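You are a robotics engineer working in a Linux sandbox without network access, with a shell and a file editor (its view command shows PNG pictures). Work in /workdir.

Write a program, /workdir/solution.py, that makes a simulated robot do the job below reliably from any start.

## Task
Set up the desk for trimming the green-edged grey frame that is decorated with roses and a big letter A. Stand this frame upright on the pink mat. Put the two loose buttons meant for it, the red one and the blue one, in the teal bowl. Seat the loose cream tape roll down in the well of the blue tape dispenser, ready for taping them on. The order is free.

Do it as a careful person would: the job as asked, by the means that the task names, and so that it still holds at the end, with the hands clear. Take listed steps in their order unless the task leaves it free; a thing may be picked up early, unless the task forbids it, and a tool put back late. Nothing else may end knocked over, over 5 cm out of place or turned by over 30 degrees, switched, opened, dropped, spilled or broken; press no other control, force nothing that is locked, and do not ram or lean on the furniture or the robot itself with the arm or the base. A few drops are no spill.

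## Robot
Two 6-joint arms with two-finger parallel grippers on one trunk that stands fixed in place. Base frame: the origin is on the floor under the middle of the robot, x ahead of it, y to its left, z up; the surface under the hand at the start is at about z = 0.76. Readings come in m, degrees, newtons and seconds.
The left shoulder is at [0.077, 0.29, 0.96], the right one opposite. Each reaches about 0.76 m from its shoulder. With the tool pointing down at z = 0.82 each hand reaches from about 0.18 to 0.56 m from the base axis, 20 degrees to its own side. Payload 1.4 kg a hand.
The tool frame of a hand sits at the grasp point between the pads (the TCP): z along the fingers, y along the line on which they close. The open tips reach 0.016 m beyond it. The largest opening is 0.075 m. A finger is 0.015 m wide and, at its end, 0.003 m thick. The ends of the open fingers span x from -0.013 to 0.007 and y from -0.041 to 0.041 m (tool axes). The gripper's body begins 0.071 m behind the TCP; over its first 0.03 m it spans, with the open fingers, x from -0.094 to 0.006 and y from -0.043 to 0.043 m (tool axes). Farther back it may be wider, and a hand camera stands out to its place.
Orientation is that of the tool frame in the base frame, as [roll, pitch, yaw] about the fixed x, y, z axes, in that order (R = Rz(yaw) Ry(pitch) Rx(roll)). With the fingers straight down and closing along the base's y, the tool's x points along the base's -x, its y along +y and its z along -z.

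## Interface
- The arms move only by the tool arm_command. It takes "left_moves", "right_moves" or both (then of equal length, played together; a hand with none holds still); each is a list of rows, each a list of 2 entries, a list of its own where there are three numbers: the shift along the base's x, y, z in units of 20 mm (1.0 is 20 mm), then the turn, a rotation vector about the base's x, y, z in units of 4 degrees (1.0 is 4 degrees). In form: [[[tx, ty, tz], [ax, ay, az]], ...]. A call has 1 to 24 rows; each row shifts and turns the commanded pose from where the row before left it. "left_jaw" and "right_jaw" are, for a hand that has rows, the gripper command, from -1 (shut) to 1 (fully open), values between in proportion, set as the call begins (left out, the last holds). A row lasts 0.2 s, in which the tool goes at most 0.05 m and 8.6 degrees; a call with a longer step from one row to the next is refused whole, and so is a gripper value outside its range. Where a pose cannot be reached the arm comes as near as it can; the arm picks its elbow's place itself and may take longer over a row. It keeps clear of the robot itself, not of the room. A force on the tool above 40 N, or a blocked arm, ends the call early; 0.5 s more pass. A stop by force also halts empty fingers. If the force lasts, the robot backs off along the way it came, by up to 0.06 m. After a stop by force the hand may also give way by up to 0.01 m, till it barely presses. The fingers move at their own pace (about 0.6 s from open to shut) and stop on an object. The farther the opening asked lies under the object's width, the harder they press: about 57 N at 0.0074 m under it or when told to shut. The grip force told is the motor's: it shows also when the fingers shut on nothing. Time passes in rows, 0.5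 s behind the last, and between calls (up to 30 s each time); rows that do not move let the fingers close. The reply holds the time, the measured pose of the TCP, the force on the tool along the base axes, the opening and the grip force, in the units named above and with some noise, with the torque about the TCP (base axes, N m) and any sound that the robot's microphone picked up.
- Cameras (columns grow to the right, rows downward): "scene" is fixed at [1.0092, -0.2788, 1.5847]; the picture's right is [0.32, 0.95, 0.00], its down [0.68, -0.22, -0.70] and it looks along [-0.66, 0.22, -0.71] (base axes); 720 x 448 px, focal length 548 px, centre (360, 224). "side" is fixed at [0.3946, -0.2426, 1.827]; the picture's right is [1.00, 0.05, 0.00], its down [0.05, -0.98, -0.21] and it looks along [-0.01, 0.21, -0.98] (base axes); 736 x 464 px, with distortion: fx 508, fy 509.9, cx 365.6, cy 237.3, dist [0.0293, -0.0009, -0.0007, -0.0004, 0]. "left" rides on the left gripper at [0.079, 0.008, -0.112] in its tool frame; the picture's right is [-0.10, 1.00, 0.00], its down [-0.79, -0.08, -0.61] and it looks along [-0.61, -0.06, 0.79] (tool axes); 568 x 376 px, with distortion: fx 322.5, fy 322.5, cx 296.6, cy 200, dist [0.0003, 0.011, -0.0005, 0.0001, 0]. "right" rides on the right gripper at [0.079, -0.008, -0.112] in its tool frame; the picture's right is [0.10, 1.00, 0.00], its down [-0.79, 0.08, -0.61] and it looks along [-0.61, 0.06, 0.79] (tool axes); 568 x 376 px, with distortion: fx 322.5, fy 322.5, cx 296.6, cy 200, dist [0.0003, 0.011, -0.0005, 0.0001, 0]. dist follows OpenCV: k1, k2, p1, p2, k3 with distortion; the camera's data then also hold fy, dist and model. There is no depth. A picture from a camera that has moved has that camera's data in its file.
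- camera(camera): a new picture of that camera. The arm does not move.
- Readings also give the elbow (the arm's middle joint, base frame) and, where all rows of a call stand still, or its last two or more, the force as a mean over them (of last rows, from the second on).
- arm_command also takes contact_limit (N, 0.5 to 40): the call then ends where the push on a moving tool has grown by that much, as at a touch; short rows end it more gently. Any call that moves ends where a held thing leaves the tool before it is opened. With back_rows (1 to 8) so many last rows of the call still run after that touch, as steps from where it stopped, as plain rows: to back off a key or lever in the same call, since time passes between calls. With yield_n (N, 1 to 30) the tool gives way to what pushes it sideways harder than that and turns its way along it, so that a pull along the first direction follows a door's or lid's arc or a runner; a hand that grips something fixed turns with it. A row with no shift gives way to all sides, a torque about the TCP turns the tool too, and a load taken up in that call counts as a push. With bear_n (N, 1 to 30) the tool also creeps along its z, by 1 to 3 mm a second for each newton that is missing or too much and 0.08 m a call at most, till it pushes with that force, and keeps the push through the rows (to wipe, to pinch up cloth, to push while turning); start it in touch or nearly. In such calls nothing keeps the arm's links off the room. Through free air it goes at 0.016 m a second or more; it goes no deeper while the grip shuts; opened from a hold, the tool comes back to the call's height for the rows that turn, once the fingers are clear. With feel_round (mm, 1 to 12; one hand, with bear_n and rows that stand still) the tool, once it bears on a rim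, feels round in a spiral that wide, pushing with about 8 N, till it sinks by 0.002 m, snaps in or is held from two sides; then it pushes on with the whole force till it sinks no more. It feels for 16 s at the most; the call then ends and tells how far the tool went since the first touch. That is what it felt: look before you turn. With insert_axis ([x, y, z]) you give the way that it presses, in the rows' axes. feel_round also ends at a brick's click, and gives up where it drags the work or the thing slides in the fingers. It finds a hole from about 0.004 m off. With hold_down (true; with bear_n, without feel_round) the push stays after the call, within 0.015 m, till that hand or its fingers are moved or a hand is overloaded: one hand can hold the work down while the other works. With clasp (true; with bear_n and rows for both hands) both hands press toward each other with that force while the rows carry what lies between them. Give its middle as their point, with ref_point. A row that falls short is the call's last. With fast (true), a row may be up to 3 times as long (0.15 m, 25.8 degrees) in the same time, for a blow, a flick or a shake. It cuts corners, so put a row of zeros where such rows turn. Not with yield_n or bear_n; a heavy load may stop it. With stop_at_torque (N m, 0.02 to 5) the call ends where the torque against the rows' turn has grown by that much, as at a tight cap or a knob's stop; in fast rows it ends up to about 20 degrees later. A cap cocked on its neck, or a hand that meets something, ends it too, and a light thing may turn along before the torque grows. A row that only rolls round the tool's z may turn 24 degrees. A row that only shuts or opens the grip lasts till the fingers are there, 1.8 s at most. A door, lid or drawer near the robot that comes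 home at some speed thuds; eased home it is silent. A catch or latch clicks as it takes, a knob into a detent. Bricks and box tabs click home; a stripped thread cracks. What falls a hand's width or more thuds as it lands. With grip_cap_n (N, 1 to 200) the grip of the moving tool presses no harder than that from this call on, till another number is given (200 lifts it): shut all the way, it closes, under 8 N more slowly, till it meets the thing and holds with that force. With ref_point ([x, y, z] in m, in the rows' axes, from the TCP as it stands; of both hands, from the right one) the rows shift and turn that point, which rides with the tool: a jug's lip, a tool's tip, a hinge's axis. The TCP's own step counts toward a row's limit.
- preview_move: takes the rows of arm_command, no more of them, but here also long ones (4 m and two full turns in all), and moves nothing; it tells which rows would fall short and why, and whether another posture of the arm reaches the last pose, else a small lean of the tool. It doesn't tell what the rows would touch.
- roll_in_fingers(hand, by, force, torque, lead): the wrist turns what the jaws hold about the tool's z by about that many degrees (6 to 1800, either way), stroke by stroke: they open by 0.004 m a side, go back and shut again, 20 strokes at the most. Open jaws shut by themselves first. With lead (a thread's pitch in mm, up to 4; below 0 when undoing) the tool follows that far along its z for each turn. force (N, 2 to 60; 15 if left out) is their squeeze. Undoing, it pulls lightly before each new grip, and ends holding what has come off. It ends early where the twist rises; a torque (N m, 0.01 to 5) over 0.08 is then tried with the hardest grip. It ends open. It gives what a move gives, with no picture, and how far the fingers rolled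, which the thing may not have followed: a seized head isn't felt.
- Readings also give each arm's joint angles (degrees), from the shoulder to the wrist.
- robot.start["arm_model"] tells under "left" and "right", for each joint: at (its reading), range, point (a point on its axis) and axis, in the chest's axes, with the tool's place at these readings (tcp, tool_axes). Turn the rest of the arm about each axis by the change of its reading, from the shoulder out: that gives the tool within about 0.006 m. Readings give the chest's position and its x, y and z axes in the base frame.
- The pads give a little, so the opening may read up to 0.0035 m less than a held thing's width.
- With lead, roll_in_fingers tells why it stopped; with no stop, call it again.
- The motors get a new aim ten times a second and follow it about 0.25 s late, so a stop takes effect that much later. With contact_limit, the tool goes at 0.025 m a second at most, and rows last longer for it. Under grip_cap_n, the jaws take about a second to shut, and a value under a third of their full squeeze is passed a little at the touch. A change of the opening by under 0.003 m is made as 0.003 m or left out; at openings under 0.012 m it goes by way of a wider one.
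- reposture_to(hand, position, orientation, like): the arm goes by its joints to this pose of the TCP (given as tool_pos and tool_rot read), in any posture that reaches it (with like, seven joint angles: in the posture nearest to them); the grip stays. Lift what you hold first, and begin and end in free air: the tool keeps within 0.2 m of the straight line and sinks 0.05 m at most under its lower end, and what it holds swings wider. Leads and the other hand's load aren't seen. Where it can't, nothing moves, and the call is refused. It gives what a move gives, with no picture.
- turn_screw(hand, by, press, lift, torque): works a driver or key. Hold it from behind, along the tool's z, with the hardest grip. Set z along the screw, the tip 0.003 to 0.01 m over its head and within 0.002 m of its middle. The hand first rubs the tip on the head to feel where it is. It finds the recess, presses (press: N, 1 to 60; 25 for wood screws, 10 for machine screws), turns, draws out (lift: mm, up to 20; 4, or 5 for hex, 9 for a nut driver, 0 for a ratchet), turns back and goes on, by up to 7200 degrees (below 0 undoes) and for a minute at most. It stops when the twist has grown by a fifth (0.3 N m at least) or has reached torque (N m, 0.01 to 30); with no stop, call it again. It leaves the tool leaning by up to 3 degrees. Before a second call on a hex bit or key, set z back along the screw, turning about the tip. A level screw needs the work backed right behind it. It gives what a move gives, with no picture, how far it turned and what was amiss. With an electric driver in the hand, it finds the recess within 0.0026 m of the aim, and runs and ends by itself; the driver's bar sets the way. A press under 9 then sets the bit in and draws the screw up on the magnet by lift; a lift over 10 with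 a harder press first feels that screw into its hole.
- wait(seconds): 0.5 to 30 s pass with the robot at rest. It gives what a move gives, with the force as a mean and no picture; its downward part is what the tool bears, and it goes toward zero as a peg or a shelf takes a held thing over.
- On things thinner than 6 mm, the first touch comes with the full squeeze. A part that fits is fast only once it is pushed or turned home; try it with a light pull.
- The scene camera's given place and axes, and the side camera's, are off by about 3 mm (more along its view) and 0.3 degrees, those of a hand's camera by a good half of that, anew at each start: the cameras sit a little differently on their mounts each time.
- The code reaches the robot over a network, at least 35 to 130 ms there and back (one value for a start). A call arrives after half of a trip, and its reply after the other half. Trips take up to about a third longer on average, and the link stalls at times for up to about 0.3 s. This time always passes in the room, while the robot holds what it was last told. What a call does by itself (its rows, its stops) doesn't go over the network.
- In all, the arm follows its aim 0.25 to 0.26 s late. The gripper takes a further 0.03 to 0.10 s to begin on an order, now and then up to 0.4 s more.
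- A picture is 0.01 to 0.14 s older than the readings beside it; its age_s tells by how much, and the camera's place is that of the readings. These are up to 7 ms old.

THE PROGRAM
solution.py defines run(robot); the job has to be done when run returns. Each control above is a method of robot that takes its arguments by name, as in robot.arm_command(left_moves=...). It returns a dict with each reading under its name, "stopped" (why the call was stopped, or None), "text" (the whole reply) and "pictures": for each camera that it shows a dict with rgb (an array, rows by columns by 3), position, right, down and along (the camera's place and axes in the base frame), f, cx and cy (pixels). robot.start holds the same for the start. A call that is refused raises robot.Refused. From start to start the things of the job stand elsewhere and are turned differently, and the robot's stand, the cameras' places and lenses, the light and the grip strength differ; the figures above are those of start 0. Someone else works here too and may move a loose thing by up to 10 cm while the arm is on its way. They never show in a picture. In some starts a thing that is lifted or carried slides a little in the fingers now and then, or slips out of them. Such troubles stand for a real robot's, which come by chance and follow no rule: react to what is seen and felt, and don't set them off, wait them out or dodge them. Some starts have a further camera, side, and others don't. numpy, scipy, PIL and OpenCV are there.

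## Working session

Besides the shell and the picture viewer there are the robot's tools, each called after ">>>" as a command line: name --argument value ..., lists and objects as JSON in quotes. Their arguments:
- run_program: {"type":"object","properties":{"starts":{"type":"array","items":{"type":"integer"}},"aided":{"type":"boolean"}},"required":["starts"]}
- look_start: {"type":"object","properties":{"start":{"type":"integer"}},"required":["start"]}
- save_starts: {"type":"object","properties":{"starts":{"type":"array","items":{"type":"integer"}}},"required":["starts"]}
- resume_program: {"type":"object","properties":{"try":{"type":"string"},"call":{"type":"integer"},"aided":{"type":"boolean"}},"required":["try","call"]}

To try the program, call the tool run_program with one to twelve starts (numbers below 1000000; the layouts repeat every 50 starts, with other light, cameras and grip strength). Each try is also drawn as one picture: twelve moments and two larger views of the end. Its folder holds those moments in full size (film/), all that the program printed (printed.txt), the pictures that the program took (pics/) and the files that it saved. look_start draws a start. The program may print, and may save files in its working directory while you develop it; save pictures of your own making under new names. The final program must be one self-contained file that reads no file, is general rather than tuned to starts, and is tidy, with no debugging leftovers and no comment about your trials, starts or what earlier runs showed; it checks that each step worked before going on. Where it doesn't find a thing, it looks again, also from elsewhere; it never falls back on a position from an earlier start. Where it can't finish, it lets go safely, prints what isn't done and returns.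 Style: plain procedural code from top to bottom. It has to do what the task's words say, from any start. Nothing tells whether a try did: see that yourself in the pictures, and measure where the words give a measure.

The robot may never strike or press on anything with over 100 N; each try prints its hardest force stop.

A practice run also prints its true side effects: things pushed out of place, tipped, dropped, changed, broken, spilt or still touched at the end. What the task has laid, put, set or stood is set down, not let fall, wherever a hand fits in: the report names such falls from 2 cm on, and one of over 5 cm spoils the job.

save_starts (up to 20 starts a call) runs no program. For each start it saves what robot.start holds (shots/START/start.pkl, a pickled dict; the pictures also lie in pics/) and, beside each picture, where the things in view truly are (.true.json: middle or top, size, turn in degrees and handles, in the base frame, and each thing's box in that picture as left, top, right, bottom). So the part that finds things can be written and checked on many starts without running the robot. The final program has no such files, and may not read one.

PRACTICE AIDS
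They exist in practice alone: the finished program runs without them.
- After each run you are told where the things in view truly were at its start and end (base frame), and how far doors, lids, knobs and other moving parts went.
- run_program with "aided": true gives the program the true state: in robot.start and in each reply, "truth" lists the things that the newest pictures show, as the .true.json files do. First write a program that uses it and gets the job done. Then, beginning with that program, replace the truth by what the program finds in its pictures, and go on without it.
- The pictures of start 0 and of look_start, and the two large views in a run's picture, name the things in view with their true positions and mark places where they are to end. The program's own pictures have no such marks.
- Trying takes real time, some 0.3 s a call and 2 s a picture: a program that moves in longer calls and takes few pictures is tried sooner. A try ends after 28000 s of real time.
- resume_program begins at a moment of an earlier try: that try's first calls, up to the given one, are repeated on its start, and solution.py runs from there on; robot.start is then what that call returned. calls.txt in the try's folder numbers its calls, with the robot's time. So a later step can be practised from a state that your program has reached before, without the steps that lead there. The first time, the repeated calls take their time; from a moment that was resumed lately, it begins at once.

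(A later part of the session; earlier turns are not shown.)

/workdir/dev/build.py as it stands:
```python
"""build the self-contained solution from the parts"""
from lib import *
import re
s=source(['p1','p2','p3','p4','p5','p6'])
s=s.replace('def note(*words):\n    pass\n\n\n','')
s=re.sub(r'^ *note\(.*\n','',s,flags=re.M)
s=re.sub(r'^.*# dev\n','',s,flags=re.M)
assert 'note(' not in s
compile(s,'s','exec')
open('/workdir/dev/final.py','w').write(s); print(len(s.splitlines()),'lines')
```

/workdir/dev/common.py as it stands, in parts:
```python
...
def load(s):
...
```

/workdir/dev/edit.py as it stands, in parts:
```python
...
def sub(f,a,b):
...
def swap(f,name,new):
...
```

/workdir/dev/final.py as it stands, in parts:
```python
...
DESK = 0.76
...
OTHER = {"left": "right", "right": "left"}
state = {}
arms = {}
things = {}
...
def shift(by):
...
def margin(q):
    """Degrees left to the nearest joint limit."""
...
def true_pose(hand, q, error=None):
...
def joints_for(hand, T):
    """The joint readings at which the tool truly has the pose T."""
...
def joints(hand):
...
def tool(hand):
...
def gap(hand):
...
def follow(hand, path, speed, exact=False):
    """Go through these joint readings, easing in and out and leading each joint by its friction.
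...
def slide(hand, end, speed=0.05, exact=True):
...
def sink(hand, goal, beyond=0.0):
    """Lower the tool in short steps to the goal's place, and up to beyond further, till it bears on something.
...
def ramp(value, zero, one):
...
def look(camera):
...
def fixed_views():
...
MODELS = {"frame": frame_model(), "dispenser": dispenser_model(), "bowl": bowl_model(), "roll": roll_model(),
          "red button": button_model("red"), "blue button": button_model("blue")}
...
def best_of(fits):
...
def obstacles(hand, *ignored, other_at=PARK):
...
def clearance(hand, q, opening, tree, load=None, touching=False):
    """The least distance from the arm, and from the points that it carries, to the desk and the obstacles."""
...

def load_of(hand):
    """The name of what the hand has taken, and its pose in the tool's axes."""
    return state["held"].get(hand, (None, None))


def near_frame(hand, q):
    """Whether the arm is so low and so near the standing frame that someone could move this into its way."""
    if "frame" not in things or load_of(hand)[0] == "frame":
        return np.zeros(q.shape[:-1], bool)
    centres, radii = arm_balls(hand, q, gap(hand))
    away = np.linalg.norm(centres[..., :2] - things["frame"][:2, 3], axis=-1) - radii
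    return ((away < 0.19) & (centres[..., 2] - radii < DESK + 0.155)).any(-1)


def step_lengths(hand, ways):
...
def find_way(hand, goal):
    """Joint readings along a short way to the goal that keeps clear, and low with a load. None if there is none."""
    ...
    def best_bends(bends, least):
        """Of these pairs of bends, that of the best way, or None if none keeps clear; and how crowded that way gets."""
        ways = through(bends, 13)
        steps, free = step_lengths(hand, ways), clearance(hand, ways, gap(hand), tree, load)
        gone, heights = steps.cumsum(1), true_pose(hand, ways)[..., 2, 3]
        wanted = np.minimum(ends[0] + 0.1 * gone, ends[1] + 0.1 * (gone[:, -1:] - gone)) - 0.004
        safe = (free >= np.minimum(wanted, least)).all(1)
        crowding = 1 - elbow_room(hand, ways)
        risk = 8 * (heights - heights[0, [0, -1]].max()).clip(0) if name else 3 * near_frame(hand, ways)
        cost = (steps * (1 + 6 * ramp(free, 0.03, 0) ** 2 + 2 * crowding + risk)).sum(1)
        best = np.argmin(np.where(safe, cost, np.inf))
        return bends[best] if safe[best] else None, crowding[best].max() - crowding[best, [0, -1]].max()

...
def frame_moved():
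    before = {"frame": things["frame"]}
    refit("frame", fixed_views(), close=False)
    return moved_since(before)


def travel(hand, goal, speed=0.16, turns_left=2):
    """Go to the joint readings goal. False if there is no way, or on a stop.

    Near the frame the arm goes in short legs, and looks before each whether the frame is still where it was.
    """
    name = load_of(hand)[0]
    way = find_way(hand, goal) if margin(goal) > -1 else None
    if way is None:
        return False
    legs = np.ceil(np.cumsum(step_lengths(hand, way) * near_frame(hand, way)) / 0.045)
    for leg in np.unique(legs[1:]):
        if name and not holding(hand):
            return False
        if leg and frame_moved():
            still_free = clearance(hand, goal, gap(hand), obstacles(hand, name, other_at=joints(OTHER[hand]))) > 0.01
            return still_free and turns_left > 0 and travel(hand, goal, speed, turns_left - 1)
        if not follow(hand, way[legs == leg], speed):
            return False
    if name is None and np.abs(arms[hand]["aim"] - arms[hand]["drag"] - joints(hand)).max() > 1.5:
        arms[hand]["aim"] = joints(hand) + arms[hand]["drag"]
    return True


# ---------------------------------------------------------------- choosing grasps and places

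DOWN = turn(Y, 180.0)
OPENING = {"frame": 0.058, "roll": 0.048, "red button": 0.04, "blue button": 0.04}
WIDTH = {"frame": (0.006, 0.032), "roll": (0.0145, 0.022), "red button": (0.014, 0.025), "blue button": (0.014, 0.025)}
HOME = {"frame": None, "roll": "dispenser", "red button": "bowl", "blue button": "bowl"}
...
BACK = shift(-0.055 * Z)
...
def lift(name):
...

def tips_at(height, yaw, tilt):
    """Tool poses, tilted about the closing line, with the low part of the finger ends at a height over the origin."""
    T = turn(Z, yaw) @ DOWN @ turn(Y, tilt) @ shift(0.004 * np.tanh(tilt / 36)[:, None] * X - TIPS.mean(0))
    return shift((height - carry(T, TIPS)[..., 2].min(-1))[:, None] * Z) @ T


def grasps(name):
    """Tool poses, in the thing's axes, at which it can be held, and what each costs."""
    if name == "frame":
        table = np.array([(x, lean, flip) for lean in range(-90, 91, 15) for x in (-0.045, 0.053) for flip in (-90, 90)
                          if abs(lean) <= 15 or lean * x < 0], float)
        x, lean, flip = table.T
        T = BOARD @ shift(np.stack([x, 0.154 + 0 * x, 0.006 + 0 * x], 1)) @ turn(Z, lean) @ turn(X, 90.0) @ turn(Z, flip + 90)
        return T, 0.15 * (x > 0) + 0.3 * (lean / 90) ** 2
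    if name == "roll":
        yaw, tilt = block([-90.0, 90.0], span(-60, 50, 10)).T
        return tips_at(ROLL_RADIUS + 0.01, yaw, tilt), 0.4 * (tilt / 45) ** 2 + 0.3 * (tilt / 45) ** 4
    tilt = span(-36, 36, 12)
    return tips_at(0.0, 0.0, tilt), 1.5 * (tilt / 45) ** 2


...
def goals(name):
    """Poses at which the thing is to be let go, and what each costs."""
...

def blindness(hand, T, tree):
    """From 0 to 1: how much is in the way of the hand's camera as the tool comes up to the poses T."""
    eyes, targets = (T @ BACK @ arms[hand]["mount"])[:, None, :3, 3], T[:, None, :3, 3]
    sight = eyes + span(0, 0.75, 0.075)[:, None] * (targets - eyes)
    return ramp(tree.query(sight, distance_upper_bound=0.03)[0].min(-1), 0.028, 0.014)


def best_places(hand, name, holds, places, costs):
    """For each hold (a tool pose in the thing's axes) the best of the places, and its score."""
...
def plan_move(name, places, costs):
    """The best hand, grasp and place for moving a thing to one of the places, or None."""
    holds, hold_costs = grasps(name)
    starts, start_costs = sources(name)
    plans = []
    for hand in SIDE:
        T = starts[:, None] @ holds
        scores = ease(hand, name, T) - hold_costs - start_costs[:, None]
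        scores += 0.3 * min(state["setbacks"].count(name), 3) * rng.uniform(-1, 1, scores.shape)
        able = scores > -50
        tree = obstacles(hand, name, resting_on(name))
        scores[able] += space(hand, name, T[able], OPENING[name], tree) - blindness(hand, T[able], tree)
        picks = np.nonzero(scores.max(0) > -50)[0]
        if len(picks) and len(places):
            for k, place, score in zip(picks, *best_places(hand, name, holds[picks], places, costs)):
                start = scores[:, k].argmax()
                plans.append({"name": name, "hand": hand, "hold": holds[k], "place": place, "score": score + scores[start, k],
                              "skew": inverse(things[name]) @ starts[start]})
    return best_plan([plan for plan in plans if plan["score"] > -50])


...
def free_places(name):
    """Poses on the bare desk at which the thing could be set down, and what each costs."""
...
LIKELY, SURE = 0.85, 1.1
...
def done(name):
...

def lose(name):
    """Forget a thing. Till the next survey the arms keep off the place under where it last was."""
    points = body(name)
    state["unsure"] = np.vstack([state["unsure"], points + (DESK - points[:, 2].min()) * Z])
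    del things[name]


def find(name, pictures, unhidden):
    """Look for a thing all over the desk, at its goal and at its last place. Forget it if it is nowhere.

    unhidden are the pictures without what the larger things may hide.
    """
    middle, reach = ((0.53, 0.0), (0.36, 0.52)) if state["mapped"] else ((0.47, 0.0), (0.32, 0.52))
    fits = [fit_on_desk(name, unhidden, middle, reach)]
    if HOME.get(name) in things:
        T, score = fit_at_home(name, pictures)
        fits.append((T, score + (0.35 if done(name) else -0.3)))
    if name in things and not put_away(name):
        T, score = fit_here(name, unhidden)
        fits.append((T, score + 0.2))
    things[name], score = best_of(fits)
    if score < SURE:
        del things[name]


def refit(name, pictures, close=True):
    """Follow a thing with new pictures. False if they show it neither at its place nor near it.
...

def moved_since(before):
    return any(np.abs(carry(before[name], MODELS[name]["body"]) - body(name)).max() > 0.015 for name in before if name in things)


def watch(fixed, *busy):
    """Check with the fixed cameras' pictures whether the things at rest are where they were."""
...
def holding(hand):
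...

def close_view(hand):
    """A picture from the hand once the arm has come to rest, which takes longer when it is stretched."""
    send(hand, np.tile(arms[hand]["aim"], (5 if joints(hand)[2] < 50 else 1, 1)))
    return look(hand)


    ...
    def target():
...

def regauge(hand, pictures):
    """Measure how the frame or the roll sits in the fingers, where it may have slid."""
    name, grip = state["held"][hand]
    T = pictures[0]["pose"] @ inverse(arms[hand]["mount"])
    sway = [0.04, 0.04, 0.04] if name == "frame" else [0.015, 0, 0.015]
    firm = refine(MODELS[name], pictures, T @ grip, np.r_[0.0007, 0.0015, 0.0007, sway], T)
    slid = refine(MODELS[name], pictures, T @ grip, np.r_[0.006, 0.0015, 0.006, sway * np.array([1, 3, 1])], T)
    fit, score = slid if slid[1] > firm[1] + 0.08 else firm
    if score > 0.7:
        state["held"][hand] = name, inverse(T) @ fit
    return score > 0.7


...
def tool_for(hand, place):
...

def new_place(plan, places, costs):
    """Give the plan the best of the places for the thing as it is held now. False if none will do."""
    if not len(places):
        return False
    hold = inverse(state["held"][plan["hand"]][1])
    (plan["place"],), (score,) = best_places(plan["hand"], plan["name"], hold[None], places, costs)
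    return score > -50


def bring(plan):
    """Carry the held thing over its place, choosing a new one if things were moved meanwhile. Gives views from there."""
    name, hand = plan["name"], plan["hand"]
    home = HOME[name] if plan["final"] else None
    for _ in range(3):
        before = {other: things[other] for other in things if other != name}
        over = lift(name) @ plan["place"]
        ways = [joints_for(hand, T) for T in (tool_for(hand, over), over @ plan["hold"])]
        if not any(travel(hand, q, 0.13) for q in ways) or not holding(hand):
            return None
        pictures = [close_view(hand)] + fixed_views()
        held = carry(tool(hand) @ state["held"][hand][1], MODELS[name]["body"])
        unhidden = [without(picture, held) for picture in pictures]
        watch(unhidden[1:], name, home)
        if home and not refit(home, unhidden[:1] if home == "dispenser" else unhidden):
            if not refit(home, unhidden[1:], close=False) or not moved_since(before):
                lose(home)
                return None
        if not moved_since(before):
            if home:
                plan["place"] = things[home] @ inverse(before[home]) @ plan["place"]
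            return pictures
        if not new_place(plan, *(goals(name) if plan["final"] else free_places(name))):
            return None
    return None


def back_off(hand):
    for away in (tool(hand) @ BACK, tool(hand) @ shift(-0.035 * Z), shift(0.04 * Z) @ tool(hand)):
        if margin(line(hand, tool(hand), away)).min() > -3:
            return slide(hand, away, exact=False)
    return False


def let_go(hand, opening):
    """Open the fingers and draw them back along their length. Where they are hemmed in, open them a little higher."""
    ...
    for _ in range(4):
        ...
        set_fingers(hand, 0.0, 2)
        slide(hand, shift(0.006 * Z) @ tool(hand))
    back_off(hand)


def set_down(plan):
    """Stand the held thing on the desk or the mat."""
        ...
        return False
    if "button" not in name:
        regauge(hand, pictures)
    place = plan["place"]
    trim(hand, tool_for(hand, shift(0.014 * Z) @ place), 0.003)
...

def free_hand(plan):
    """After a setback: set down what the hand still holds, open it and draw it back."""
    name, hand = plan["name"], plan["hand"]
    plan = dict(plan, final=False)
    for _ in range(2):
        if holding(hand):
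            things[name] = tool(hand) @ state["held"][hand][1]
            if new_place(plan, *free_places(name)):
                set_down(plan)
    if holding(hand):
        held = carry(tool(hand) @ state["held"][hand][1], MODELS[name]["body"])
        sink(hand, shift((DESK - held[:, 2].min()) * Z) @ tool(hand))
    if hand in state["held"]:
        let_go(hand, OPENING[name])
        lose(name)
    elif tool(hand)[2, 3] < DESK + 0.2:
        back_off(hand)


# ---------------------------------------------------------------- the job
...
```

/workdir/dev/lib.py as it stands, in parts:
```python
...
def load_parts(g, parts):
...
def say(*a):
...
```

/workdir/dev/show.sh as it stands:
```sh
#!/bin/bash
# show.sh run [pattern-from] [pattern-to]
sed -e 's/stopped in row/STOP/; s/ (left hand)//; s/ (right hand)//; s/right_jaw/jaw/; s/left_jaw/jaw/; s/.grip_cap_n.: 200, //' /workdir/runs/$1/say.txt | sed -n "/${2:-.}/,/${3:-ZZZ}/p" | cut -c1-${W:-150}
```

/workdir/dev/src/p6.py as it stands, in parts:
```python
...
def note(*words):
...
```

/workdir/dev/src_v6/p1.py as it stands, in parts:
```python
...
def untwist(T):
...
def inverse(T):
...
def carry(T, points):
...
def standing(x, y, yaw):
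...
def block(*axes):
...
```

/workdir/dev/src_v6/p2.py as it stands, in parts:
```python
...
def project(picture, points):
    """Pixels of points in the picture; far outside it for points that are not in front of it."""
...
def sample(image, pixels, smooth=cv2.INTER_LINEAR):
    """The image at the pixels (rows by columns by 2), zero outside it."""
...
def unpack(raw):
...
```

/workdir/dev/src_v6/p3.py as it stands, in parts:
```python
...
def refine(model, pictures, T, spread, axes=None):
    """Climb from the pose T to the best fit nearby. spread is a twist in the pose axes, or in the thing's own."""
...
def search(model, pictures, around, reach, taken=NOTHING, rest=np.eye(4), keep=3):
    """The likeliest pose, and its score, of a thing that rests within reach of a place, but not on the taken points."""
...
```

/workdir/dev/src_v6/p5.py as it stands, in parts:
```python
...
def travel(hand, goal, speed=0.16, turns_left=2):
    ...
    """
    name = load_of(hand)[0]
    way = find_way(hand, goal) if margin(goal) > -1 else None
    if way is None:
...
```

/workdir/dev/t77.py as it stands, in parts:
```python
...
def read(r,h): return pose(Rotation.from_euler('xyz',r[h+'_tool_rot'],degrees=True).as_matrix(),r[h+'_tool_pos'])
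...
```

```bash
cd /workdir/dev; W=200 ./show.sh 028_start210 | grep -v "pic#\|^  #" | cut -c1-170; grep -B3 -A8 "^took frame" ../runs/028_start210/say.txt | cut -c1-170 | head -16
```

```text
find frame [446.7 243.3 829. ] yaw -105 err [1.7 2.3 0. ] -0.3 [1.59]
find dispenser [501.2 -56.7 788. ] yaw -0 [1.65]
find bowl [ 440.2 -320.1  783. ] yaw 0 err [-1.8  4.9  0. ] [2.05]
find roll [475.4  21.1 785.5] yaw -4 err [1.4 3.1 0.5] 1.4 [1.42 0.19]
find red button [405.7 -46.7 762. ] yaw 0 err [1.7 3.3 0. ] [ 1.39 -0.06]
find blue button [ 299.7 -197.6  762. ] yaw 0 err [0.7 5.4 0. ] [ 1.7  -0.06]
PLAN roll right final 7.3 place [ 0.508 -0.057  0.781] skew [0. 0. 0.] q [ 32.  58.  57.  54.  66. -53.] [ 30.  47.  73.  40. 104.  25.]
refit roll [476.3  21.  785.5] yaw -6 err [2.3 3.  0.5] -0.6 [1.65 1.65 1.  ] False
refit roll [476.2  21.1 785.5] yaw -5 err [2.2 3.1 0.5] -0.2 [1.19 0.57 1.  ] False
down -1.2 [-0.2  1.   1.5]
took roll right
refit dispenser [500.8 -56.5 788. ] yaw -1 err [0.8 3.5 0. ] -0.6 [1.34 0.59 0.29] False
regauge roll [509.  -57.8 855.4] yaw -90 err [ 2.   4.2 -1.6] -0.2 [1.31 1.31] [ 0.4 -0.4  0.8 -9.8 -0.   5.7]
  step [-3.1  0.6 93.5] true [-3.  0. 96.] strip [[0.816, 0.816]]
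  step [ 0.5  1.5 91.2] true [ 0.  1. 93.] strip [[0.816, 0.816]]
  step [-0.8  0.5 90. ] true [-2.  0. 91.] strip [[0.816, 0.816]]
near [-0.9  0.6 89.9] true [-2.  0. 91.] strip [[0.816, 0.816]]
  step [-3.2  0.2 73.1] true [-3.  0. 75.] strip [[0.816, 0.816]]
  step [-2.9 -0.8 71.1] true [-3. -1. 73.] strip [[0.816, 0.816]]
  step [-3.2 -0.2 70. ] true [-3. -1. 72.] strip [[0.816, 0.816]]
  step [-2.2 -0.9 67.8] true [-2. -1. 69.] strip [[0.815, 0.816]]
near [-1.9 -0.8 67.7] true [-2. -1. 69.] strip [[0.815, 0.816]]
  step [-1.1 -0.3 64.6] true [-2.  0. 66.] strip [[0.814, 0.816]]
  step [ 0.9  0.7 56.3] true [ 1.  1. 58.] strip [[0.813, 0.816]]
down [ 0.9  0.7 56.3] 10.2 true [ 1.  1. 58.] strip [[0.813, 0.816]]
loose roll [507.  -55.7 796.4] yaw 89 err [-1.   3.3  1.4] -0.9 [0]
seated roll [508.6 -55.7 795.9] yaw 89 err [0.6 3.3 0.9] -0.8 [1.66]
PLAN frame right final 5.2 place [0.668 0.004 0.762] skew [0. 0. 0.] q [ 35.  65.  63. -15.  42.  26.] [ 41.  62.  63.   4. 158.  69.]
refit frame [392.4 267.2 829. ] yaw -107 err [5.4 2.2 0. ] -0.7 [0.56 1.45 1.25] True
refit red button [407.5 -48.5 762. ] yaw 0 err [3.5 1.5 0. ] [1.06 0.81 1.02] False
refit frame [372.7 276.9 829. ] yaw -108 err [4.7 2.9 1. ] -1.1 [1.47 1.47 1.33] False
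setback
PLAN frame right final 5.1 place [0.684 0.036 0.762] skew [0. 0. 0.] q [43. 59. 63.  7. 46. 18.] [ 36.  58.  66.   4. 131.  63.]
refit red button [407.7 -48.6 762. ] yaw 0 err [3.7 1.4 0. ] [1.   0.75 1.  ] False
refit frame [371.4 276.5 829. ] yaw -108 err [3.4 2.5 1. ] -1.2 [1.53 1.53 1.95] False
refit frame [369.9 275.9 829. ] yaw -107 err [1.9 1.9 1. ] 0.2 [1.37 1.39 1.46] False
took frame right
setback
find frame [350.5 257.6 829. ] yaw -101 err [3.5 1.6 1. ] 0.3 [1.55]
find dispenser [501.  -56.7 788. ] yaw -0 [0.82 1.58]
find bowl [ 440.5 -320.3  783. ] yaw 0 err [-1.5  4.7  0. ] [2.03 2.23]
find roll [508.4 -55.9 794.7] yaw 89 err [ 0.4  3.1 -0.3] -0.7 [0.76 1.78]
find red button [405.5 -46.7 762. ] yaw 0 err [1.5 3.3 0. ] [ 1.54 -0.02  1.99]
find blue button [ 299.9 -197.5  762. ] yaw 0 err [0.9 5.5 0. ] [ 1.59 -0.02  2.04]
PLAN frame right final 5.3 place [0.684 0.036 0.762] skew [0. 0. 0.] q [42. 59. 61. 14. 39. 10.] [ 36.  58.  65.   5. 131.  64.]
refit red button [407.1 -49.3 762. ] yaw 0 err [3.1 0.7 0. ] [1.04 0.79 1.  ] False
refit frame [351.4 258.7 829. ] yaw -102 err [4.4 2.7 1. ] -1.1 [1.47 1.47 1.62] False
refit frame [351.5 258.5 829. ] yaw -101 err [4.5 2.5 1. ] -0.2 [1.41 1.4  1.17] False
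took frame right
refit dispenser [501.2 -58.1 788. ] yaw -1 err [1.2 1.9 0. ] -0.6 [0.99 0.7  1.  ] False
regauge frame [666.3  31.9 836.4] yaw 153 err [ 1.3  4.9 -2.6] 0.1 [1.11 1.15] [  0.5   0.1   0.2  19.8  25.8 -55.9]
down -1.2
refit frame [685.2  39.6 831. ] yaw 154 err [-1.8  4.6  0. ] 4.9 [1.19 1.15 2.36] False
PLAN red button right final 5.5 place [ 0.441 -0.32   0.776] skew [  0.   0. 135.] q [ 45.  51.  82.  54. 102. -92.] [  2.  42.  92.  53.  86. -90.]
refit red button [405.8 -46.4 762. ] yaw 0 err [1.8 3.6 0. ] [1.92 1.92 1.  ] False
refit red button [406.3 -46.6 762. ] yaw 0 err [2.3 3.4 0. ] [1.79 1.79 1.  ] False
down 0.4 [ 0.4  0.3 -0.3]
took red button right
refit bowl [ 441.6 -322.6  783. ] yaw 0 err [-0.4  2.4  0. ] [2.08 2.08 1.  ] False
down -1.7
in bowl red button [ 440.9 -322.4  769. ] yaw 0 err [-0.1  3.6  0. ] [1.87]
PLAN blue button right final 7.0 place [ 0.442 -0.323  0.776] skew [0. 0. 0.] q [ 18.  30. 119.  39.  90.  17.] [  3.  42.  93.  53.  90. -89.]
refit blue button [ 299.4 -198.   762. ] yaw 0 err [0.4 5.  0. ] [2.1 2.1 1. ] False
refit blue button [ 299.3 -198.4  762. ] yaw 0 err [0.3 4.6 0. ] [2.08 2.08 1.  ] False
down -0.1 [-0.5 -0.1  0.1]
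took blue button right
refit bowl [ 441.7 -322.5  783. ] yaw 0 err [-0.3  2.5  0. ] [2. 2. 1.] False
down 0.3
in bowl blue button [ 449.6 -320.7  769. ] yaw 0 err [-0.4  5.3 -3. ] [1.72]
find frame [686.2  40.6 831. ] yaw 153 err [-0.8  5.6  0. ] 3.6 [1.23 1.38]
find dispenser [500.7 -56.9 788. ] yaw -1 [1.3  1.51]
find bowl [ 441.1 -321.   783. ] yaw 0 err [-0.9  4.   0. ] [1.96 2.16]
find roll [507.6 -56.1 794.4] yaw 89 err [-0.4  2.9 -0.6] -1.2 [0.76 1.83]
find red button [ 441.  -321.5  769. ] yaw 0 err [-0.   4.5  0. ] [0.65 1.06]
find blue button [ 450.3 -321.4  769. ] yaw 0 err [ 0.3  4.6 -3. ] [0.66 1.95]
find frame [686.3  40.7 831. ] yaw 152 err [-0.7  5.7  0. ] 3.5 [1.24 1.48]
find dispenser [501.1 -56.3 788. ] yaw -0 [0.86 1.52]
find bowl [ 439.7 -320.2  783. ] yaw 0 err [-2.3  4.8  0. ] [1.97 2.17]
find roll [509.6 -55.1 794.5] yaw 89 err [ 1.6  3.9 -0.5] -0.6 [0.59 1.81]
find red button [638.3  85.3 762. ] yaw 0 err [188.3 411.3 -10. ] [0.58 0.41]
find blue button [ 450.7 -322.   769. ] yaw 0 err [ 0.7  4.  -3. ] [0.59 1.84]
find frame [686.1  40.3 831. ] yaw 152 err [-0.9  5.3  0. ] 3.3 [1.28 1.46]
find dispenser [501.  -56.6 788. ] yaw -0 [1.3  1.53]
find bowl [ 440.7 -319.9  783. ] yaw 0 err [-1.3  5.1  0. ] [2.  2.2]
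find roll [509.7 -55.9 794.7] yaw 90 err [ 1.7  3.1 -0.3] -0.4 [0.75 1.81]
find red button [637.5  84.4 762. ] yaw 0 err [187.5 410.4 -10. ] [0.63 0.43]
find blue button [ 450.5 -321.2  769. ] yaw 0 err [ 0.5  4.8 -3. ] [0.61 1.9 ]
cpu 94.286447306
  pic#100 r  q=0.47 a=219 chi=4 [-1.2 -2.4 -0.2 -0.3 -0.1 -0.3]
refit frame [369.9 275.9 829. ] yaw -107 err [1.9 1.9 1. ] 0.2 [1.37 1.39 1.46] False
  #101 t=156.8 r n=2 {'grip_cap_n': 200, 'right_jaw': -1.0} [0.412, 0.208, 0.8733] F [-1.2, -1.7, 1.9] gap 0.0213 55.5  
took frame right
  #102 t=159.2 r n=9  [0.4133, 0.2043, 0.9061] F [1.7, 1.0, 0.1] gap 0.0034 55.7 stopped in row 9 (right hand): the held thing left the tool; the commanded pose is now th
setback
  #103 t=160.5 r n=2 {'right_jaw': 0.5466666666666669} [0.4136, 0.204, 0.9032] F [1.5, 1.2, 0.1] gap 0.0582 0.2  
  #104 t=163.1 r n=10  [0.4147, 0.1542, 0.924] F [4.9, 2.9, -0.6] gap 0.0582 0.0  
  #105 t=168.8 r n=24  [0.2422, -0.5025, 1.1267] F [-1.5, 1.7, -4.0] gap 0.0582 0.1  
  #106 t=169.7 r n=2  [0.2306, -0.5033, 1.1292] F [0.1, 0.7, -1.4] gap 0.0582 0.1  
  #107 t=173.9 l n=18  [0.3731, 0.2994, 1.1201] F [0.2, 2.1, 1.5] gap 0.075 0.1  
  pic#108 l  q=0.79 a=1437 chi=7 [-4.   0.8 -1.9 -0.1  0.1  0.1]
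--
  pic#146 r  q=0.50 a=250 chi=2 [ 0.2 -1.4 -0.3 -0.2 -0.1 -0.1]
refit frame [351.5 258.5 829. ] yaw -101 err [4.5 2.5 1. ] -0.2 [1.41 1.4  1.17] False
  #147 t=245.1 r n=2 {'grip_cap_n': 200, 'right_jaw': -1.0} [0.3973, 0.1925, 0.8739] F [-5.0, -4.0, 0.3] gap 0.0213 56.4  
```

```bash
cd /workdir/dev; cat > t79.py <<'E'
from lib import *
import re
g={}; load_parts(g,['p1','p2','p3','p4','p5','p6']); globals().update({k:v for k,v in g.items() if not k.startswith('__')})
# rectified views of the frame's face from hand pictures, using the fitted pose
out=[]
for d in sorted(glob.glob('/workdir/runs/02[5678]_*')):
    if not os.path.exists(d+'/log.pkl'): continue
    start,log=pickle.load(open(d+'/log.pkl','rb')); L=open(d+'/say.txt').read().splitlines()
    yaw=float(re.search(r'yaw (-?\d+)',next(x for x in L if x.startswith('find frame')))[1])
    for n,kw,r in log[:20]:
        if n=='camera' and kw['camera'] in SIDE:
            t=[x for x in r.get('truth',[]) if x['name'].startswith('decorated')]
            if not t: continue
            F=standing(*t[0]['centre'][:2],yaw)@BOARD; p=unpack(r['pictures'][kw['camera']])
            v=p['pose'][:3,3]-carry(F,np.array([[0,0.085,0]]))[0]; dist=np.linalg.norm(v); c=v@F[:3,2]/dist
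            px=project(p,carry(F,np.array([[0,0.085,0.]])))[0]
            if 100<px[0]<470 and 80<px[1]<230: out.append((c/dist,c,dist,d,p,F))
    if len(out)>25: break
out.sort(key=lambda o:-o[0]); ims=[]
for s,c,dist,d,p,F in out[:3]:
    print(round(c,2),round(dist,2),d)
    T,sc=refine(MODELS['frame'],[dict(p,open=np.ones(p['rgb'].shape[:2],np.uint8))],F@inverse(BOARD),[0.012,0.012,0.005,0.02,0.02,0.05]); F=T@BOARD; print(sc)
    G=block(np.arange(0.19,-0.01,-0.0004),np.arange(-0.085,0.085,0.0004),[0.011])[:,[1,0,2]].reshape(500,-1,3)
    im=sample(p['rgb'],project(p,carry(F,G.reshape(-1,3)).reshape(G.shape)),cv2.INTER_CUBIC).copy()
    for x in (-0.045,0.053):
        for y in (0.154,0.14,0.12): cv2.circle(im,(int((x+0.085)/0.0004),int((0.19-y)/0.0004)),3,(0,255,255),-1)
    ims.append(im)
cv2.imwrite('/workdir/tmp/face.png',np.hstack(ims)[...,::-1])
E
python3 t79.py
```

```text
0.99 0.47 /workdir/runs/026_start108
1.5783491826122986
0.89 0.45 /workdir/runs/026_start110
1.5922317045137755
0.87 0.45 /workdir/runs/025_start107
1.5141345366211723
```

View /workdir/tmp/face.png

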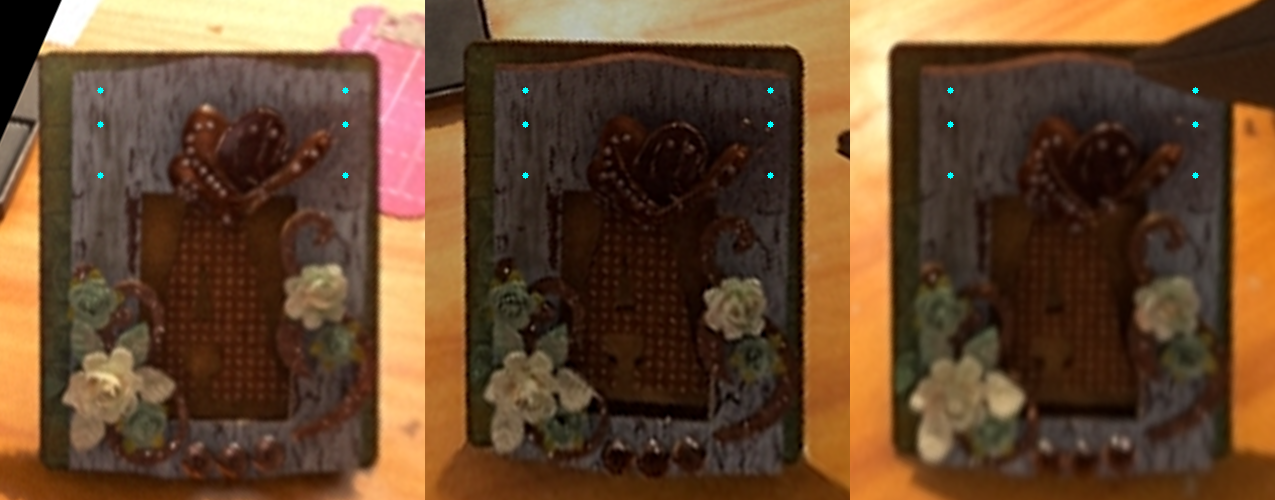

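```bash
cd /workdir/dev; cat edit.py; grep -n "BACK" src/p[1-6].py; sed -n 160,265p src/p3.py; cat src/p4.py
```

```text
import re
def sub(f,a,b):
    f=f'/workdir/dev/src/{f}.py'; s=open(f).read(); assert s.count(a)==1,(f,a,s.count(a)); open(f,'w').write(s.replace(a,b))
def swap(f,name,new):
    f=f'/workdir/dev/src/{f}.py'; s=open(f).read(); m=re.search(r'^def '+name+r'\(.*?(?=^\n\n|\Z)',s,re.S|re.M); open(f,'w').write(s[:m.start()]+new.lstrip('\n')+s[m.end():])
src/p5.py:145:BACK = shift(-0.055 * Z)
src/p5.py:202:    return np.stack([T, lift(name) @ T, T @ BACK], -3)
src/p5.py:220:    eyes, targets = (T @ BACK @ arms[hand]["mount"])[:, None, :3, 3], T[:, None, :3, 3]
src/p6.py:178:    if not travel(hand, joints_for(hand, target() @ BACK)):
src/p6.py:267:    for away in (tool(hand) @ BACK, tool(hand) @ shift(-0.035 * Z), shift(0.04 * Z) @ tool(hand)):


def edge_map(picture, level):
    """Strength and doubled direction of the picture's edges, widened more at each level."""
    if ("edges", level) not in picture:
        image = np.log(blur(picture["rgb"].astype(np.float32), 0.8) + 25)
        image = np.dstack([0.6 * image.mean(-1), image[..., 0] - image[..., 1], image[..., 2] - image[..., 1]])
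        down, right = np.gradient(image, axis=(0, 1))
        xx, yy, xy = (right**2).sum(-1), (down**2).sum(-1), (right * down).sum(-1)
        field = np.dstack([xx - yy, 2 * xy]) / (1.5 * blur(xx + yy, 2) + 0.025**2)[..., None]
        field = blur(field * picture["open"][..., None], 0.7 * 2**level) * [1, 1.35, 2.2, 3.5][level]
        picture["edges", level] = (1000 * field).astype(np.int16)
    return picture["edges", level]


def judge(model, pictures, T, detail=None):
    """How well the model fits the pictures at each of the poses T, and in how many pictures it would show.

    Colours always count; edges count too if detail gives the length (m) to which they are to fit.
    """
    colour, colour_seen, edge, edge_seen = np.zeros((4, len(T)))
    for picture in pictures:
        eye = carry(inverse(T), picture["pose"][None, :3, 3])[:, 0]
        distance = np.linalg.norm(eye, axis=1, keepdims=True)

        def cosine(points, normals):
            return (eye @ normals.T - (points * normals).sum(1)) / distance

        found, shown, due = np.zeros((3, 2, len(T)))
        for name, weight, points, normals, least in model["spots"]:
            pixels, facing = project(picture, carry(T, points)), cosine(points, normals) > least
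            found[int(weight < 0)] += weight * (sample(colour_map(picture, name), pixels) * facing).sum(1) / 255
            shown[int(weight < 0)] += abs(weight) * (sample(picture["open"], pixels) * facing).sum(1)
            due[int(weight < 0)] += abs(weight) * facing.sum(1)
        pro = shown[0] / (due[0] + 1e-6)
        contra = (shown[1] + 1e-6 * pro) / (due[1] + 1e-6)
        colour, colour_seen = colour + (found[0] * contra + found[1] * pro) / (due[0] + 1e-6), colour_seen + pro * contra
        if detail is not None and pro.any():
            points, along, normals, limits = np.split(model["edges"], 4, axis=1)
            pixels = project(picture, carry(T, points))
            dx, dy = np.moveaxis(project(picture, carry(T, points + 0.001 * along)) - pixels, -1, 0)
            length, facing = np.hypot(dx, dy) + 1e-6, cosine(points, normals)
            weight = length * limits[:, 2] * (facing > limits[:, 0]) * (facing < limits[:, 1])
            weight /= weight.sum(1, keepdims=True) + 1e-6
            level = int(np.clip(np.log2(detail * picture["f"] / distance.mean() / 1.2) + 0.5, 0, 3))
            field = sample(edge_map(picture, level), pixels) / 1000
            edge += (weight * (field[..., 0] * (dy**2 - dx**2) - field[..., 1] * 2 * dx * dy) / length**2).sum(1)
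            edge_seen += (weight * sample(picture["open"], pixels)).sum(1)
    return colour / (colour_seen + 0.4) + 1.3 * edge / (edge_seen + 0.4), colour_seen


def refine(model, pictures, T, spread, axes=None):
    """Climb from the pose T to the best fit nearby. spread is a twist in the pose axes, or in the thing's own."""
    axes = T if axes is None else axes
    mean, spread, rest = np.zeros(6), np.asarray(spread, float), inverse(axes) @ T
    scale, size = spread, np.abs(model["body"][:, :2]).max()
    for _ in range(8):
        twists = mean + scale * rng.normal(size=(80, 6))
        scores = judge(model, pictures, axes @ twist(twists) @ rest, max(scale[:3].max(), 0.5 * size * scale[3:].max()))[0]
        best = twists[np.argsort(-scores + 0.003 * ((twists / (spread + 1e-9)) ** 2).sum(1))[:10]]
        scale = 0.35 * scale + 0.65 * np.sqrt(best.var(0) + 0.5 * (best.mean(0) - mean) ** 2)
        mean = best.mean(0)
    T = axes @ twist(mean) @ rest
    (score,), (views,) = judge(model, pictures, T[None], 0.0015)
    return T, score * (views + 0.4) / (views + 0.15)


def search(model, pictures, around, reach, taken=NOTHING, rest=np.eye(4), keep=3):
    """The likeliest pose, and its score, of a thing that rests within reach of a place, but not on the taken points."""
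    step, yaws = model["step"], model["yaws"]
    tries = block(*[middle + span(-r, r, step) for middle, r in zip(around, reach)], yaws)
    tries = tries[cKDTree(taken[:, :2]).query(tries[:, :2])[0] > 0.009]
    if not len(tries):
        return standing(*around, 0.0), 0.0
    scores = np.concatenate([judge(model, pictures, standing(*tries[i:i + 4000].T) @ rest)[0]
                             for i in range(0, len(tries), 4000)])
    tries = tries[np.argsort(-scores)[:600]]
    tries = tries[np.argsort(-judge(model, pictures, standing(*tries.T) @ rest, 0.5 * step)[0])]
    spread, fits = [0.6 * step, 0.6 * step, 0, 0, 0, 0.2 * (len(yaws) > 1)], []
    while len(tries) and len(fits) < keep:
        fits.append(refine(model, pictures, standing(*tries[0]) @ rest, spread, standing(*tries[0])))
        apart = np.abs(tries - tries[0])
        tries = tries[(np.hypot(apart[:, 0], apart[:, 1]) > 2.2 * step) | (np.abs(apart[:, 2] - 180) < 140)]
    return best_of(fits)


def best_of(fits):
    return max(fits, key=lambda fit: fit[1])


def body(name):
    return carry(things[name], MODELS[name]["body"])


def without(picture, points):
    """A copy of the picture in which what lies behind these points counts as hidden."""
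    copy = {key: picture[key] for key in ("rgb", "pose", "f", "fy", "cx", "cy", "lens")}
    outline = cv2.convexHull(project(picture, points).astype(np.int32))
    copy["open"] = picture["open"] * cv2.erode(cv2.fillConvexPoly(np.ones_like(picture["open"]), outline, 0), disc(7))
    return copy


def disc(size):
    return cv2.getStructuringElement(cv2.MORPH_ELLIPSE, (size, size))


# ---------------------------------------------------------------- the mat and the clutter

PLAN_CELL = 0.004
PLAN = block(span(0.1, 1.0, PLAN_CELL), span(-0.66, 0.66, PLAN_CELL), [DESK]).reshape(226, -1, 3)


def share_of_views(pictures, colour):
    """For each cell of PLAN, the share of the pictures that see this colour there."""
    pixels = [project(picture, PLAN) for picture in pictures]
    shown = sum(sample(picture["open"], at) for picture, at in zip(pictures, pixels))
    found = sum(sample(cv2.medianBlur(colour_map(picture, colour), 5), at) / 255 for picture, at in zip(pictures, pixels))
    return found / (shown + 0.1)


def largest_patch(mask, worth=1.0):
    labels, count = ndimage.label(mask)
    if not count:
        return mask
    return (labels == 1 + np.argmax(ndimage.sum(mask * worth, labels, np.arange(count) + 1))).astype(np.uint8)


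def filled(mask):
    hull = np.zeros_like(mask)
    return cv2.fillConvexPoly(hull, cv2.convexHull(cv2.findNonZero(mask)), 1) if mask.any() else hull


def map_desk(pictures):
    """Find the free part of the mat, and the clutter: the space through which no camera saw the bare top."""
    pink = share_of_views(pictures, "pink")
    mat = largest_patch(cv2.morphologyEx((pink > 0.6).astype(np.uint8), cv2.MORPH_OPEN, disc(7)), pink)
    if mat.sum() * PLAN_CELL**2 < 0.015:
        return False
    state["mat"] = ndimage.distance_transform_edt(mat) * PLAN_CELL
    wood = (share_of_views(pictures, "wood") > 0.85).astype(np.uint8)
    state["desk"] = ndimage.distance_transform_edt(filled(cv2.morphologyEx(wood, cv2.MORPH_OPEN, disc(11)))) * PLAN_CELL
    columns = PLAN[::3, ::3]
    voxels = columns.reshape(-1, 1, 3) + span(0.012, 0.228, 0.012)[:, None] * Z
    free = cKDTree(np.vstack([body(name) for name in things])).query(voxels, distance_upper_bound=0.035)[0] < 1
    views = np.zeros(free.shape, int)
    for picture in pictures:
        on_mat = np.zeros_like(picture["open"])
        outline = project(picture, PLAN[mat > 0]).clip(-3000, 3000).astype(np.int32)
        cv2.fillConvexPoly(on_mat, cv2.convexHull(outline), 1)
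        bare = np.maximum(colour_map(picture, "wood"), colour_map(picture, "pink") * on_mat)
        bare = cv2.morphologyEx((bare > 110).astype(np.uint8), cv2.MORPH_CLOSE, disc(3))
        pixels = project(picture, voxels)
        free |= sample(cv2.erode(bare, disc(3)), pixels, cv2.INTER_NEAREST) > 0
        views += sample(picture["open"], pixels)
    solid = (~free & (views >= 2)).reshape(columns.shape[:2] + (-1,)) & (state["desk"][::3, ::3, None] > 0.04)
    solid = np.logical_and.accumulate(solid, axis=2)
    lying_on_mat = PLAN[cv2.erode(filled(mat), disc(7)) > mat] + 0.018 * Z
    state["clutter"] = np.vstack([voxels[solid.reshape(free.shape)], lying_on_mat])
    tall = np.kron(solid[..., 2], np.ones((3, 3)))[:PLAN.shape[0], :PLAN.shape[1]]
    state["aside"] = ndimage.distance_transform_edt(tall == 0) * PLAN_CELL
    return True


def room(table, points):
    """How far inside a region of PLAN the points lie."""
    cells = np.rint((points[..., :2] - PLAN[0, 0, :2]) / PLAN_CELL).astype(int)
    return table[cells[..., 0].clip(0, len(table) - 1), cells[..., 1].clip(0, table.shape[1] - 1)]
```

```bash
cd /workdir/dev; python3 - <<'E'
from edit import *
# deeper grasp
sub('p5','0.154 + 0 * x','0.14 + 0 * x')
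sub('p5','BACK = shift(-0.055 * Z)\n','')
sub('p5','''def tips_at(''','''def back(name):
    return shift((-0.066 if name == "frame" else -0.055) * Z)


def tips_at(''')
sub('p5','lift(name) @ T, T @ BACK]','lift(name) @ T, T @ back(name)]')
sub('p5','def blindness(hand, T, tree):','def blindness(hand, name, T, tree):')
sub('p5','(T @ BACK @ arms','(T @ back(name) @ arms')
sub('p5','blindness(hand, T[able], tree)','blindness(hand, name, T[able], tree)')
sub('p6','target() @ BACK','target() @ back(name)')
sub('p6','def back_off(hand):\n    for away in (tool(hand) @ BACK,','def back_off(hand, name):\n    for away in (tool(hand) @ back(name),')
sub('p6','''        slide(hand, shift(0.006 * Z) @ tool(hand))
    back_off(hand)''','''        slide(hand, shift(0.006 * Z) @ tool(hand))
    back_off(hand, name)''')
# overhang
sub('p5','''def load_of(hand):''','''def overhang(hand, q, tree, load):
    """From 0 to 1: how surely the points that the hand carries would land on something if they fell."""
    points = carry(true_pose(hand, q), load[::3])
    points[..., 2] += DESK - points[..., 2].min(-1, keepdims=True)
    return ramp(tree.query(points, distance_upper_bound=0.03)[0].min(-1), 0.025, 0.01)


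def load_of(hand):''')
sub('p5','''        risk = 8 * (heights - heights[0, [0, -1]].max()).clip(0) if name else 3 * near_frame(hand, ways)
''','''        risk = 8 * (heights - heights[0, [0, -1]].max()).clip(0) if name else 3 * near_frame(hand, ways)
        if name == "frame":
            risk += 3 * overhang(hand, ways, tree, load)
''')
swap('p5','travel','''
def travel(hand, goal, speed=0.16, turns_left=2):
    """Go to the joint readings goal. False if there is no way, on a stop, or if the load slips.

    With the frame or near it the arm goes in short legs, and looks before each whether the frame is still as it was.
    """
    name, grip = load_of(hand)
    way = find_way(hand, goal) if margin(goal) > -1 else None
    if way is None:
        return False
    legs = np.ceil(np.cumsum(step_lengths(hand, way) * (near_frame(hand, way) | (name == "frame"))) / 0.045)
    for leg in np.unique(legs[1:]):
        if name and not holding(hand):
            return False
        if name == "frame":
            regauge(hand, [look(hand)])
            if apart(name, grip, load_of(hand)[1]) > 0.018:
                return False
        elif leg and frame_moved():
            still_free = clearance(hand, goal, gap(hand), obstacles(hand, name, other_at=joints(OTHER[hand]))) > 0.01
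            return still_free and turns_left > 0 and travel(hand, goal, speed, turns_left - 1)
        if not follow(hand, way[legs == leg], speed):
            return False
    if name is None and np.abs(arms[hand]["aim"] - arms[hand]["drag"] - joints(hand)).max() > 1.5:
        arms[hand]["aim"] = joints(hand) + arms[hand]["drag"]
    return True
''')
sub('p5','''    if "frame" not in things or load_of(hand)[0] == "frame":
        return np.zeros''','''    if "frame" not in things:
        return np.zeros''')
sub('p3','''def without(''','''def apart(name, T, other):
    """The farthest that any part of the thing moves between two poses."""
    return np.abs(carry(T, MODELS[name]["body"]) - carry(other, MODELS[name]["body"])).max()


def without(''')
swap('p6','moved_since','''
def moved_since(before):
    return any(apart(name, before[name], things[name]) > 0.015 for name in before if name in things)
''')
sub('p6','''def close_view(hand):''','''def held_body(hand):
    name, grip = state["held"][hand]
    return carry(tool(hand) @ grip, MODELS[name]["body"])


def close_view(hand):''')
swap('p6','new_place','''
def new_place(plan, places, costs):
    """Give the plan the best of the places for the thing as it is held now. False if none will do."""
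    if not len(places):
        return False
    plan["hold"] = inverse(state["held"][plan["hand"]][1])
    (plan["place"],), (score,) = best_places(plan["hand"], plan["name"], plan["hold"][None], places, costs)
    return score > -50
''')
swap('p6','bring','''
def bring(plan):
    """Carry the held thing over its place, and give views from there.

    If it slides in the fingers or things are moved meanwhile, choose its place anew.
    """
    name, hand = plan["name"], plan["hand"]
    home = HOME[name] if plan["final"] else None
    for _ in range(5):
        before = {other: things[other] for other in things if other != name}
        over = lift(name) @ plan["place"]
        as_held, as_planned = joints_for(hand, np.array([tool_for(hand, over), over @ plan["hold"]]))
        arrived = travel(hand, as_held if margin(as_held) > -1 else as_planned, 0.13)
        if not holding(hand):
            return None
        if arrived:
            pictures = [close_view(hand)] + fixed_views()
            unhidden = [without(picture, held_body(hand)) for picture in pictures]
            watch(unhidden[1:], name, home)
            if home and not refit(home, unhidden[:1] if home == "dispenser" else unhidden):
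                if not refit(home, unhidden[1:], close=False) or not moved_since(before):
                    lose(home)
                    return None
            if not moved_since(before):
                if home:
                    plan["place"] = things[home] @ inverse(before[home]) @ plan["place"]
                return pictures
        if held_body(hand)[:, 2].min() < DESK + 0.015:
            slide(hand, shift((DESK + 0.035 - held_body(hand)[:, 2].min()) * Z) @ tool(hand))
        if not new_place(plan, *(goals(name) if plan["final"] else free_places(name))):
            return None
    return None
''')
swap('p6','free_hand','''
def free_hand(plan):
    """After a setback: set down what the hand still holds, if only by an edge, open it and draw it back."""
    name, hand = plan["name"], plan["hand"]
    plan = dict(plan, final=False)
    for _ in range(2):
        if holding(hand):
            things[name] = tool(hand) @ state["held"][hand][1]
            if new_place(plan, *free_places(name)):
                set_down(plan)
    if hand in state["held"] and gap(hand) > 0.002:
        regauge(hand, [close_view(hand)])
        sink(hand, shift((DESK - held_body(hand)[:, 2].min()) * Z) @ tool(hand))
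    if hand in state["held"]:
        let_go(hand, OPENING[name])
        lose(name)
    elif tool(hand)[2, 3] < DESK + 0.2:
        back_off(hand, name)
''')
sub('p6','''    if "button" not in name:
        regauge(hand, pictures)
    place''','''    regauge(hand, pictures)
    place''')
sub('p6','''    name, grip = state["held"][hand]
    T = pictures[0]["pose"] @ inverse(arms[hand]["mount"])
''','''    name, grip = state["held"][hand]
    if "button" in name:
        return
    T = pictures[0]["pose"] @ inverse(arms[hand]["mount"])
''')
sub('p6','''        state["held"][hand] = name, inverse(T) @ fit
    return score > 0.7
''','''        state["held"][hand] = name, inverse(T) @ fit
''')
# hidden button
sub('p6','''    things[name], score = best_of(fits)
    note("find", name, things[name], [fit[1] for fit in fits])
    if score < SURE:
        del things[name]
''','''    T, score = best_of(fits)
    note("find", name, T, [fit[1] for fit in fits])
    if score >= SURE:
        things[name] = T
    elif not covered(name):
        things.pop(name, None)
''')
sub('p6','''def lose(name):''','''def covered(name):
    """Whether this is a button that was seen in the bowl where the other one lies now."""
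    if "button" not in name or not (done("red button") and done("blue button")):
        return False
    return np.linalg.norm((things["red button"] - things["blue button"])[:2, 3]) < 0.02


def lose(name):''')
E
grep -n "regauge(" src/p[1-6].py; python3 build.py; python3 -c "import ast;ast.parse(open('final.py').read())"; ls t5*.py t6*.py | xargs grep -l "plan_move\|next_plan" | head
```

```text
src/p5.py:138:            regauge(hand, [look(hand)])
src/p6.py:215:def regauge(hand, pictures):
src/p6.py:313:    regauge(hand, pictures)
src/p6.py:403:        regauge(hand, pictures)
src/p6.py:427:        regauge(hand, [close_view(hand)])
1656 lines
t64.py
```

```bash
cd /workdir/dev; python3 - <<'E'
from edit import *
swap('p6','regauge','''
def regauge(hand, pictures, least=0.0):
    """Measure how the frame or the roll sits in the fingers. True if it has slid there by more than least."""
    name, grip = state["held"][hand]
    if "button" in name:
        return False
    T = pictures[0]["pose"] @ inverse(arms[hand]["mount"])
    sway = [0.04, 0.04, 0.04] if name == "frame" else [0.015, 0, 0.015]
    firm = refine(MODELS[name], pictures, T @ grip, np.r_[0.0007, 0.0015, 0.0007, sway], T)
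    slid = refine(MODELS[name], pictures, T @ grip, np.r_[0.006, 0.0015, 0.006, sway * np.array([1, 3, 1])], T)
    fit, score = slid if slid[1] > firm[1] + 0.08 else firm
    note("  gauge" if least else "regauge", name, fit, [firm[1], slid[1]], untwist(inverse(T) @ fit @ inverse(grip)), apart(name, fit, T @ grip).round(3))
    if score < 0.7 or apart(name, fit, T @ grip) < least:
        return False
    state["held"][hand] = name, inverse(T) @ fit
    return True
''')
sub('p5','''        if name == "frame":
            regauge(hand, [look(hand)])
            if apart(name, grip, load_of(hand)[1]) > 0.018:
                return False
        elif leg and frame_moved():
''','''        if name == "frame" and regauge(hand, [close_view(hand)] + fixed_views(), 0.018):
            return False
        if name != "frame" and leg and frame_moved():
''')
sub('p5','''    name, grip = load_of(hand)
    way = find_way''','''    name = load_of(hand)[0]
    way = find_way''')
sub('p6','''        if not holding(hand):
            return None
        if arrived:''','''        if not holding(hand) or state["reply"]["stopped"]:
            return None
        if arrived:''')
E
python3 build.py; cat build.py; cat t64.py | head -40
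```

```text
1656 lines
"""build the self-contained solution from the parts"""
from lib import *
import re
s=source(['p1','p2','p3','p4','p5','p6'])
s=s.replace('def note(*words):\n    pass\n\n\n','')
s=re.sub(r'^ *note\(.*\n','',s,flags=re.M)
s=re.sub(r'^.*# dev\n','',s,flags=re.M)
assert 'note(' not in s
compile(s,'s','exec')
open('/workdir/dev/final.py','w').write(s); print(len(s.splitlines()),'lines')
from snap import *
load_parts(globals(),['p1','p2','p3','p4','p5','p6'])
plan,pics,truth=restore(globals(),'022_start36',128)
for k in range(3):
    p=plan_move('blue button',*goals('blue button')); T=things['blue button']@p['skew']@p['hold']
    print(p['hand'],round(p['score'],1),(T@BACK@arms[p['hand']]['mount'])[:3,3],blindness(p['hand'],T[None],obstacles(p['hand'],'blue button')))
T=things['blue button']@plan['skew']@plan['hold']; print('old',plan['name'],(T@BACK@arms[plan['hand']]['mount'])[:3,3],blindness(plan['hand'],T[None],obstacles(plan['hand'],'blue button')))
```

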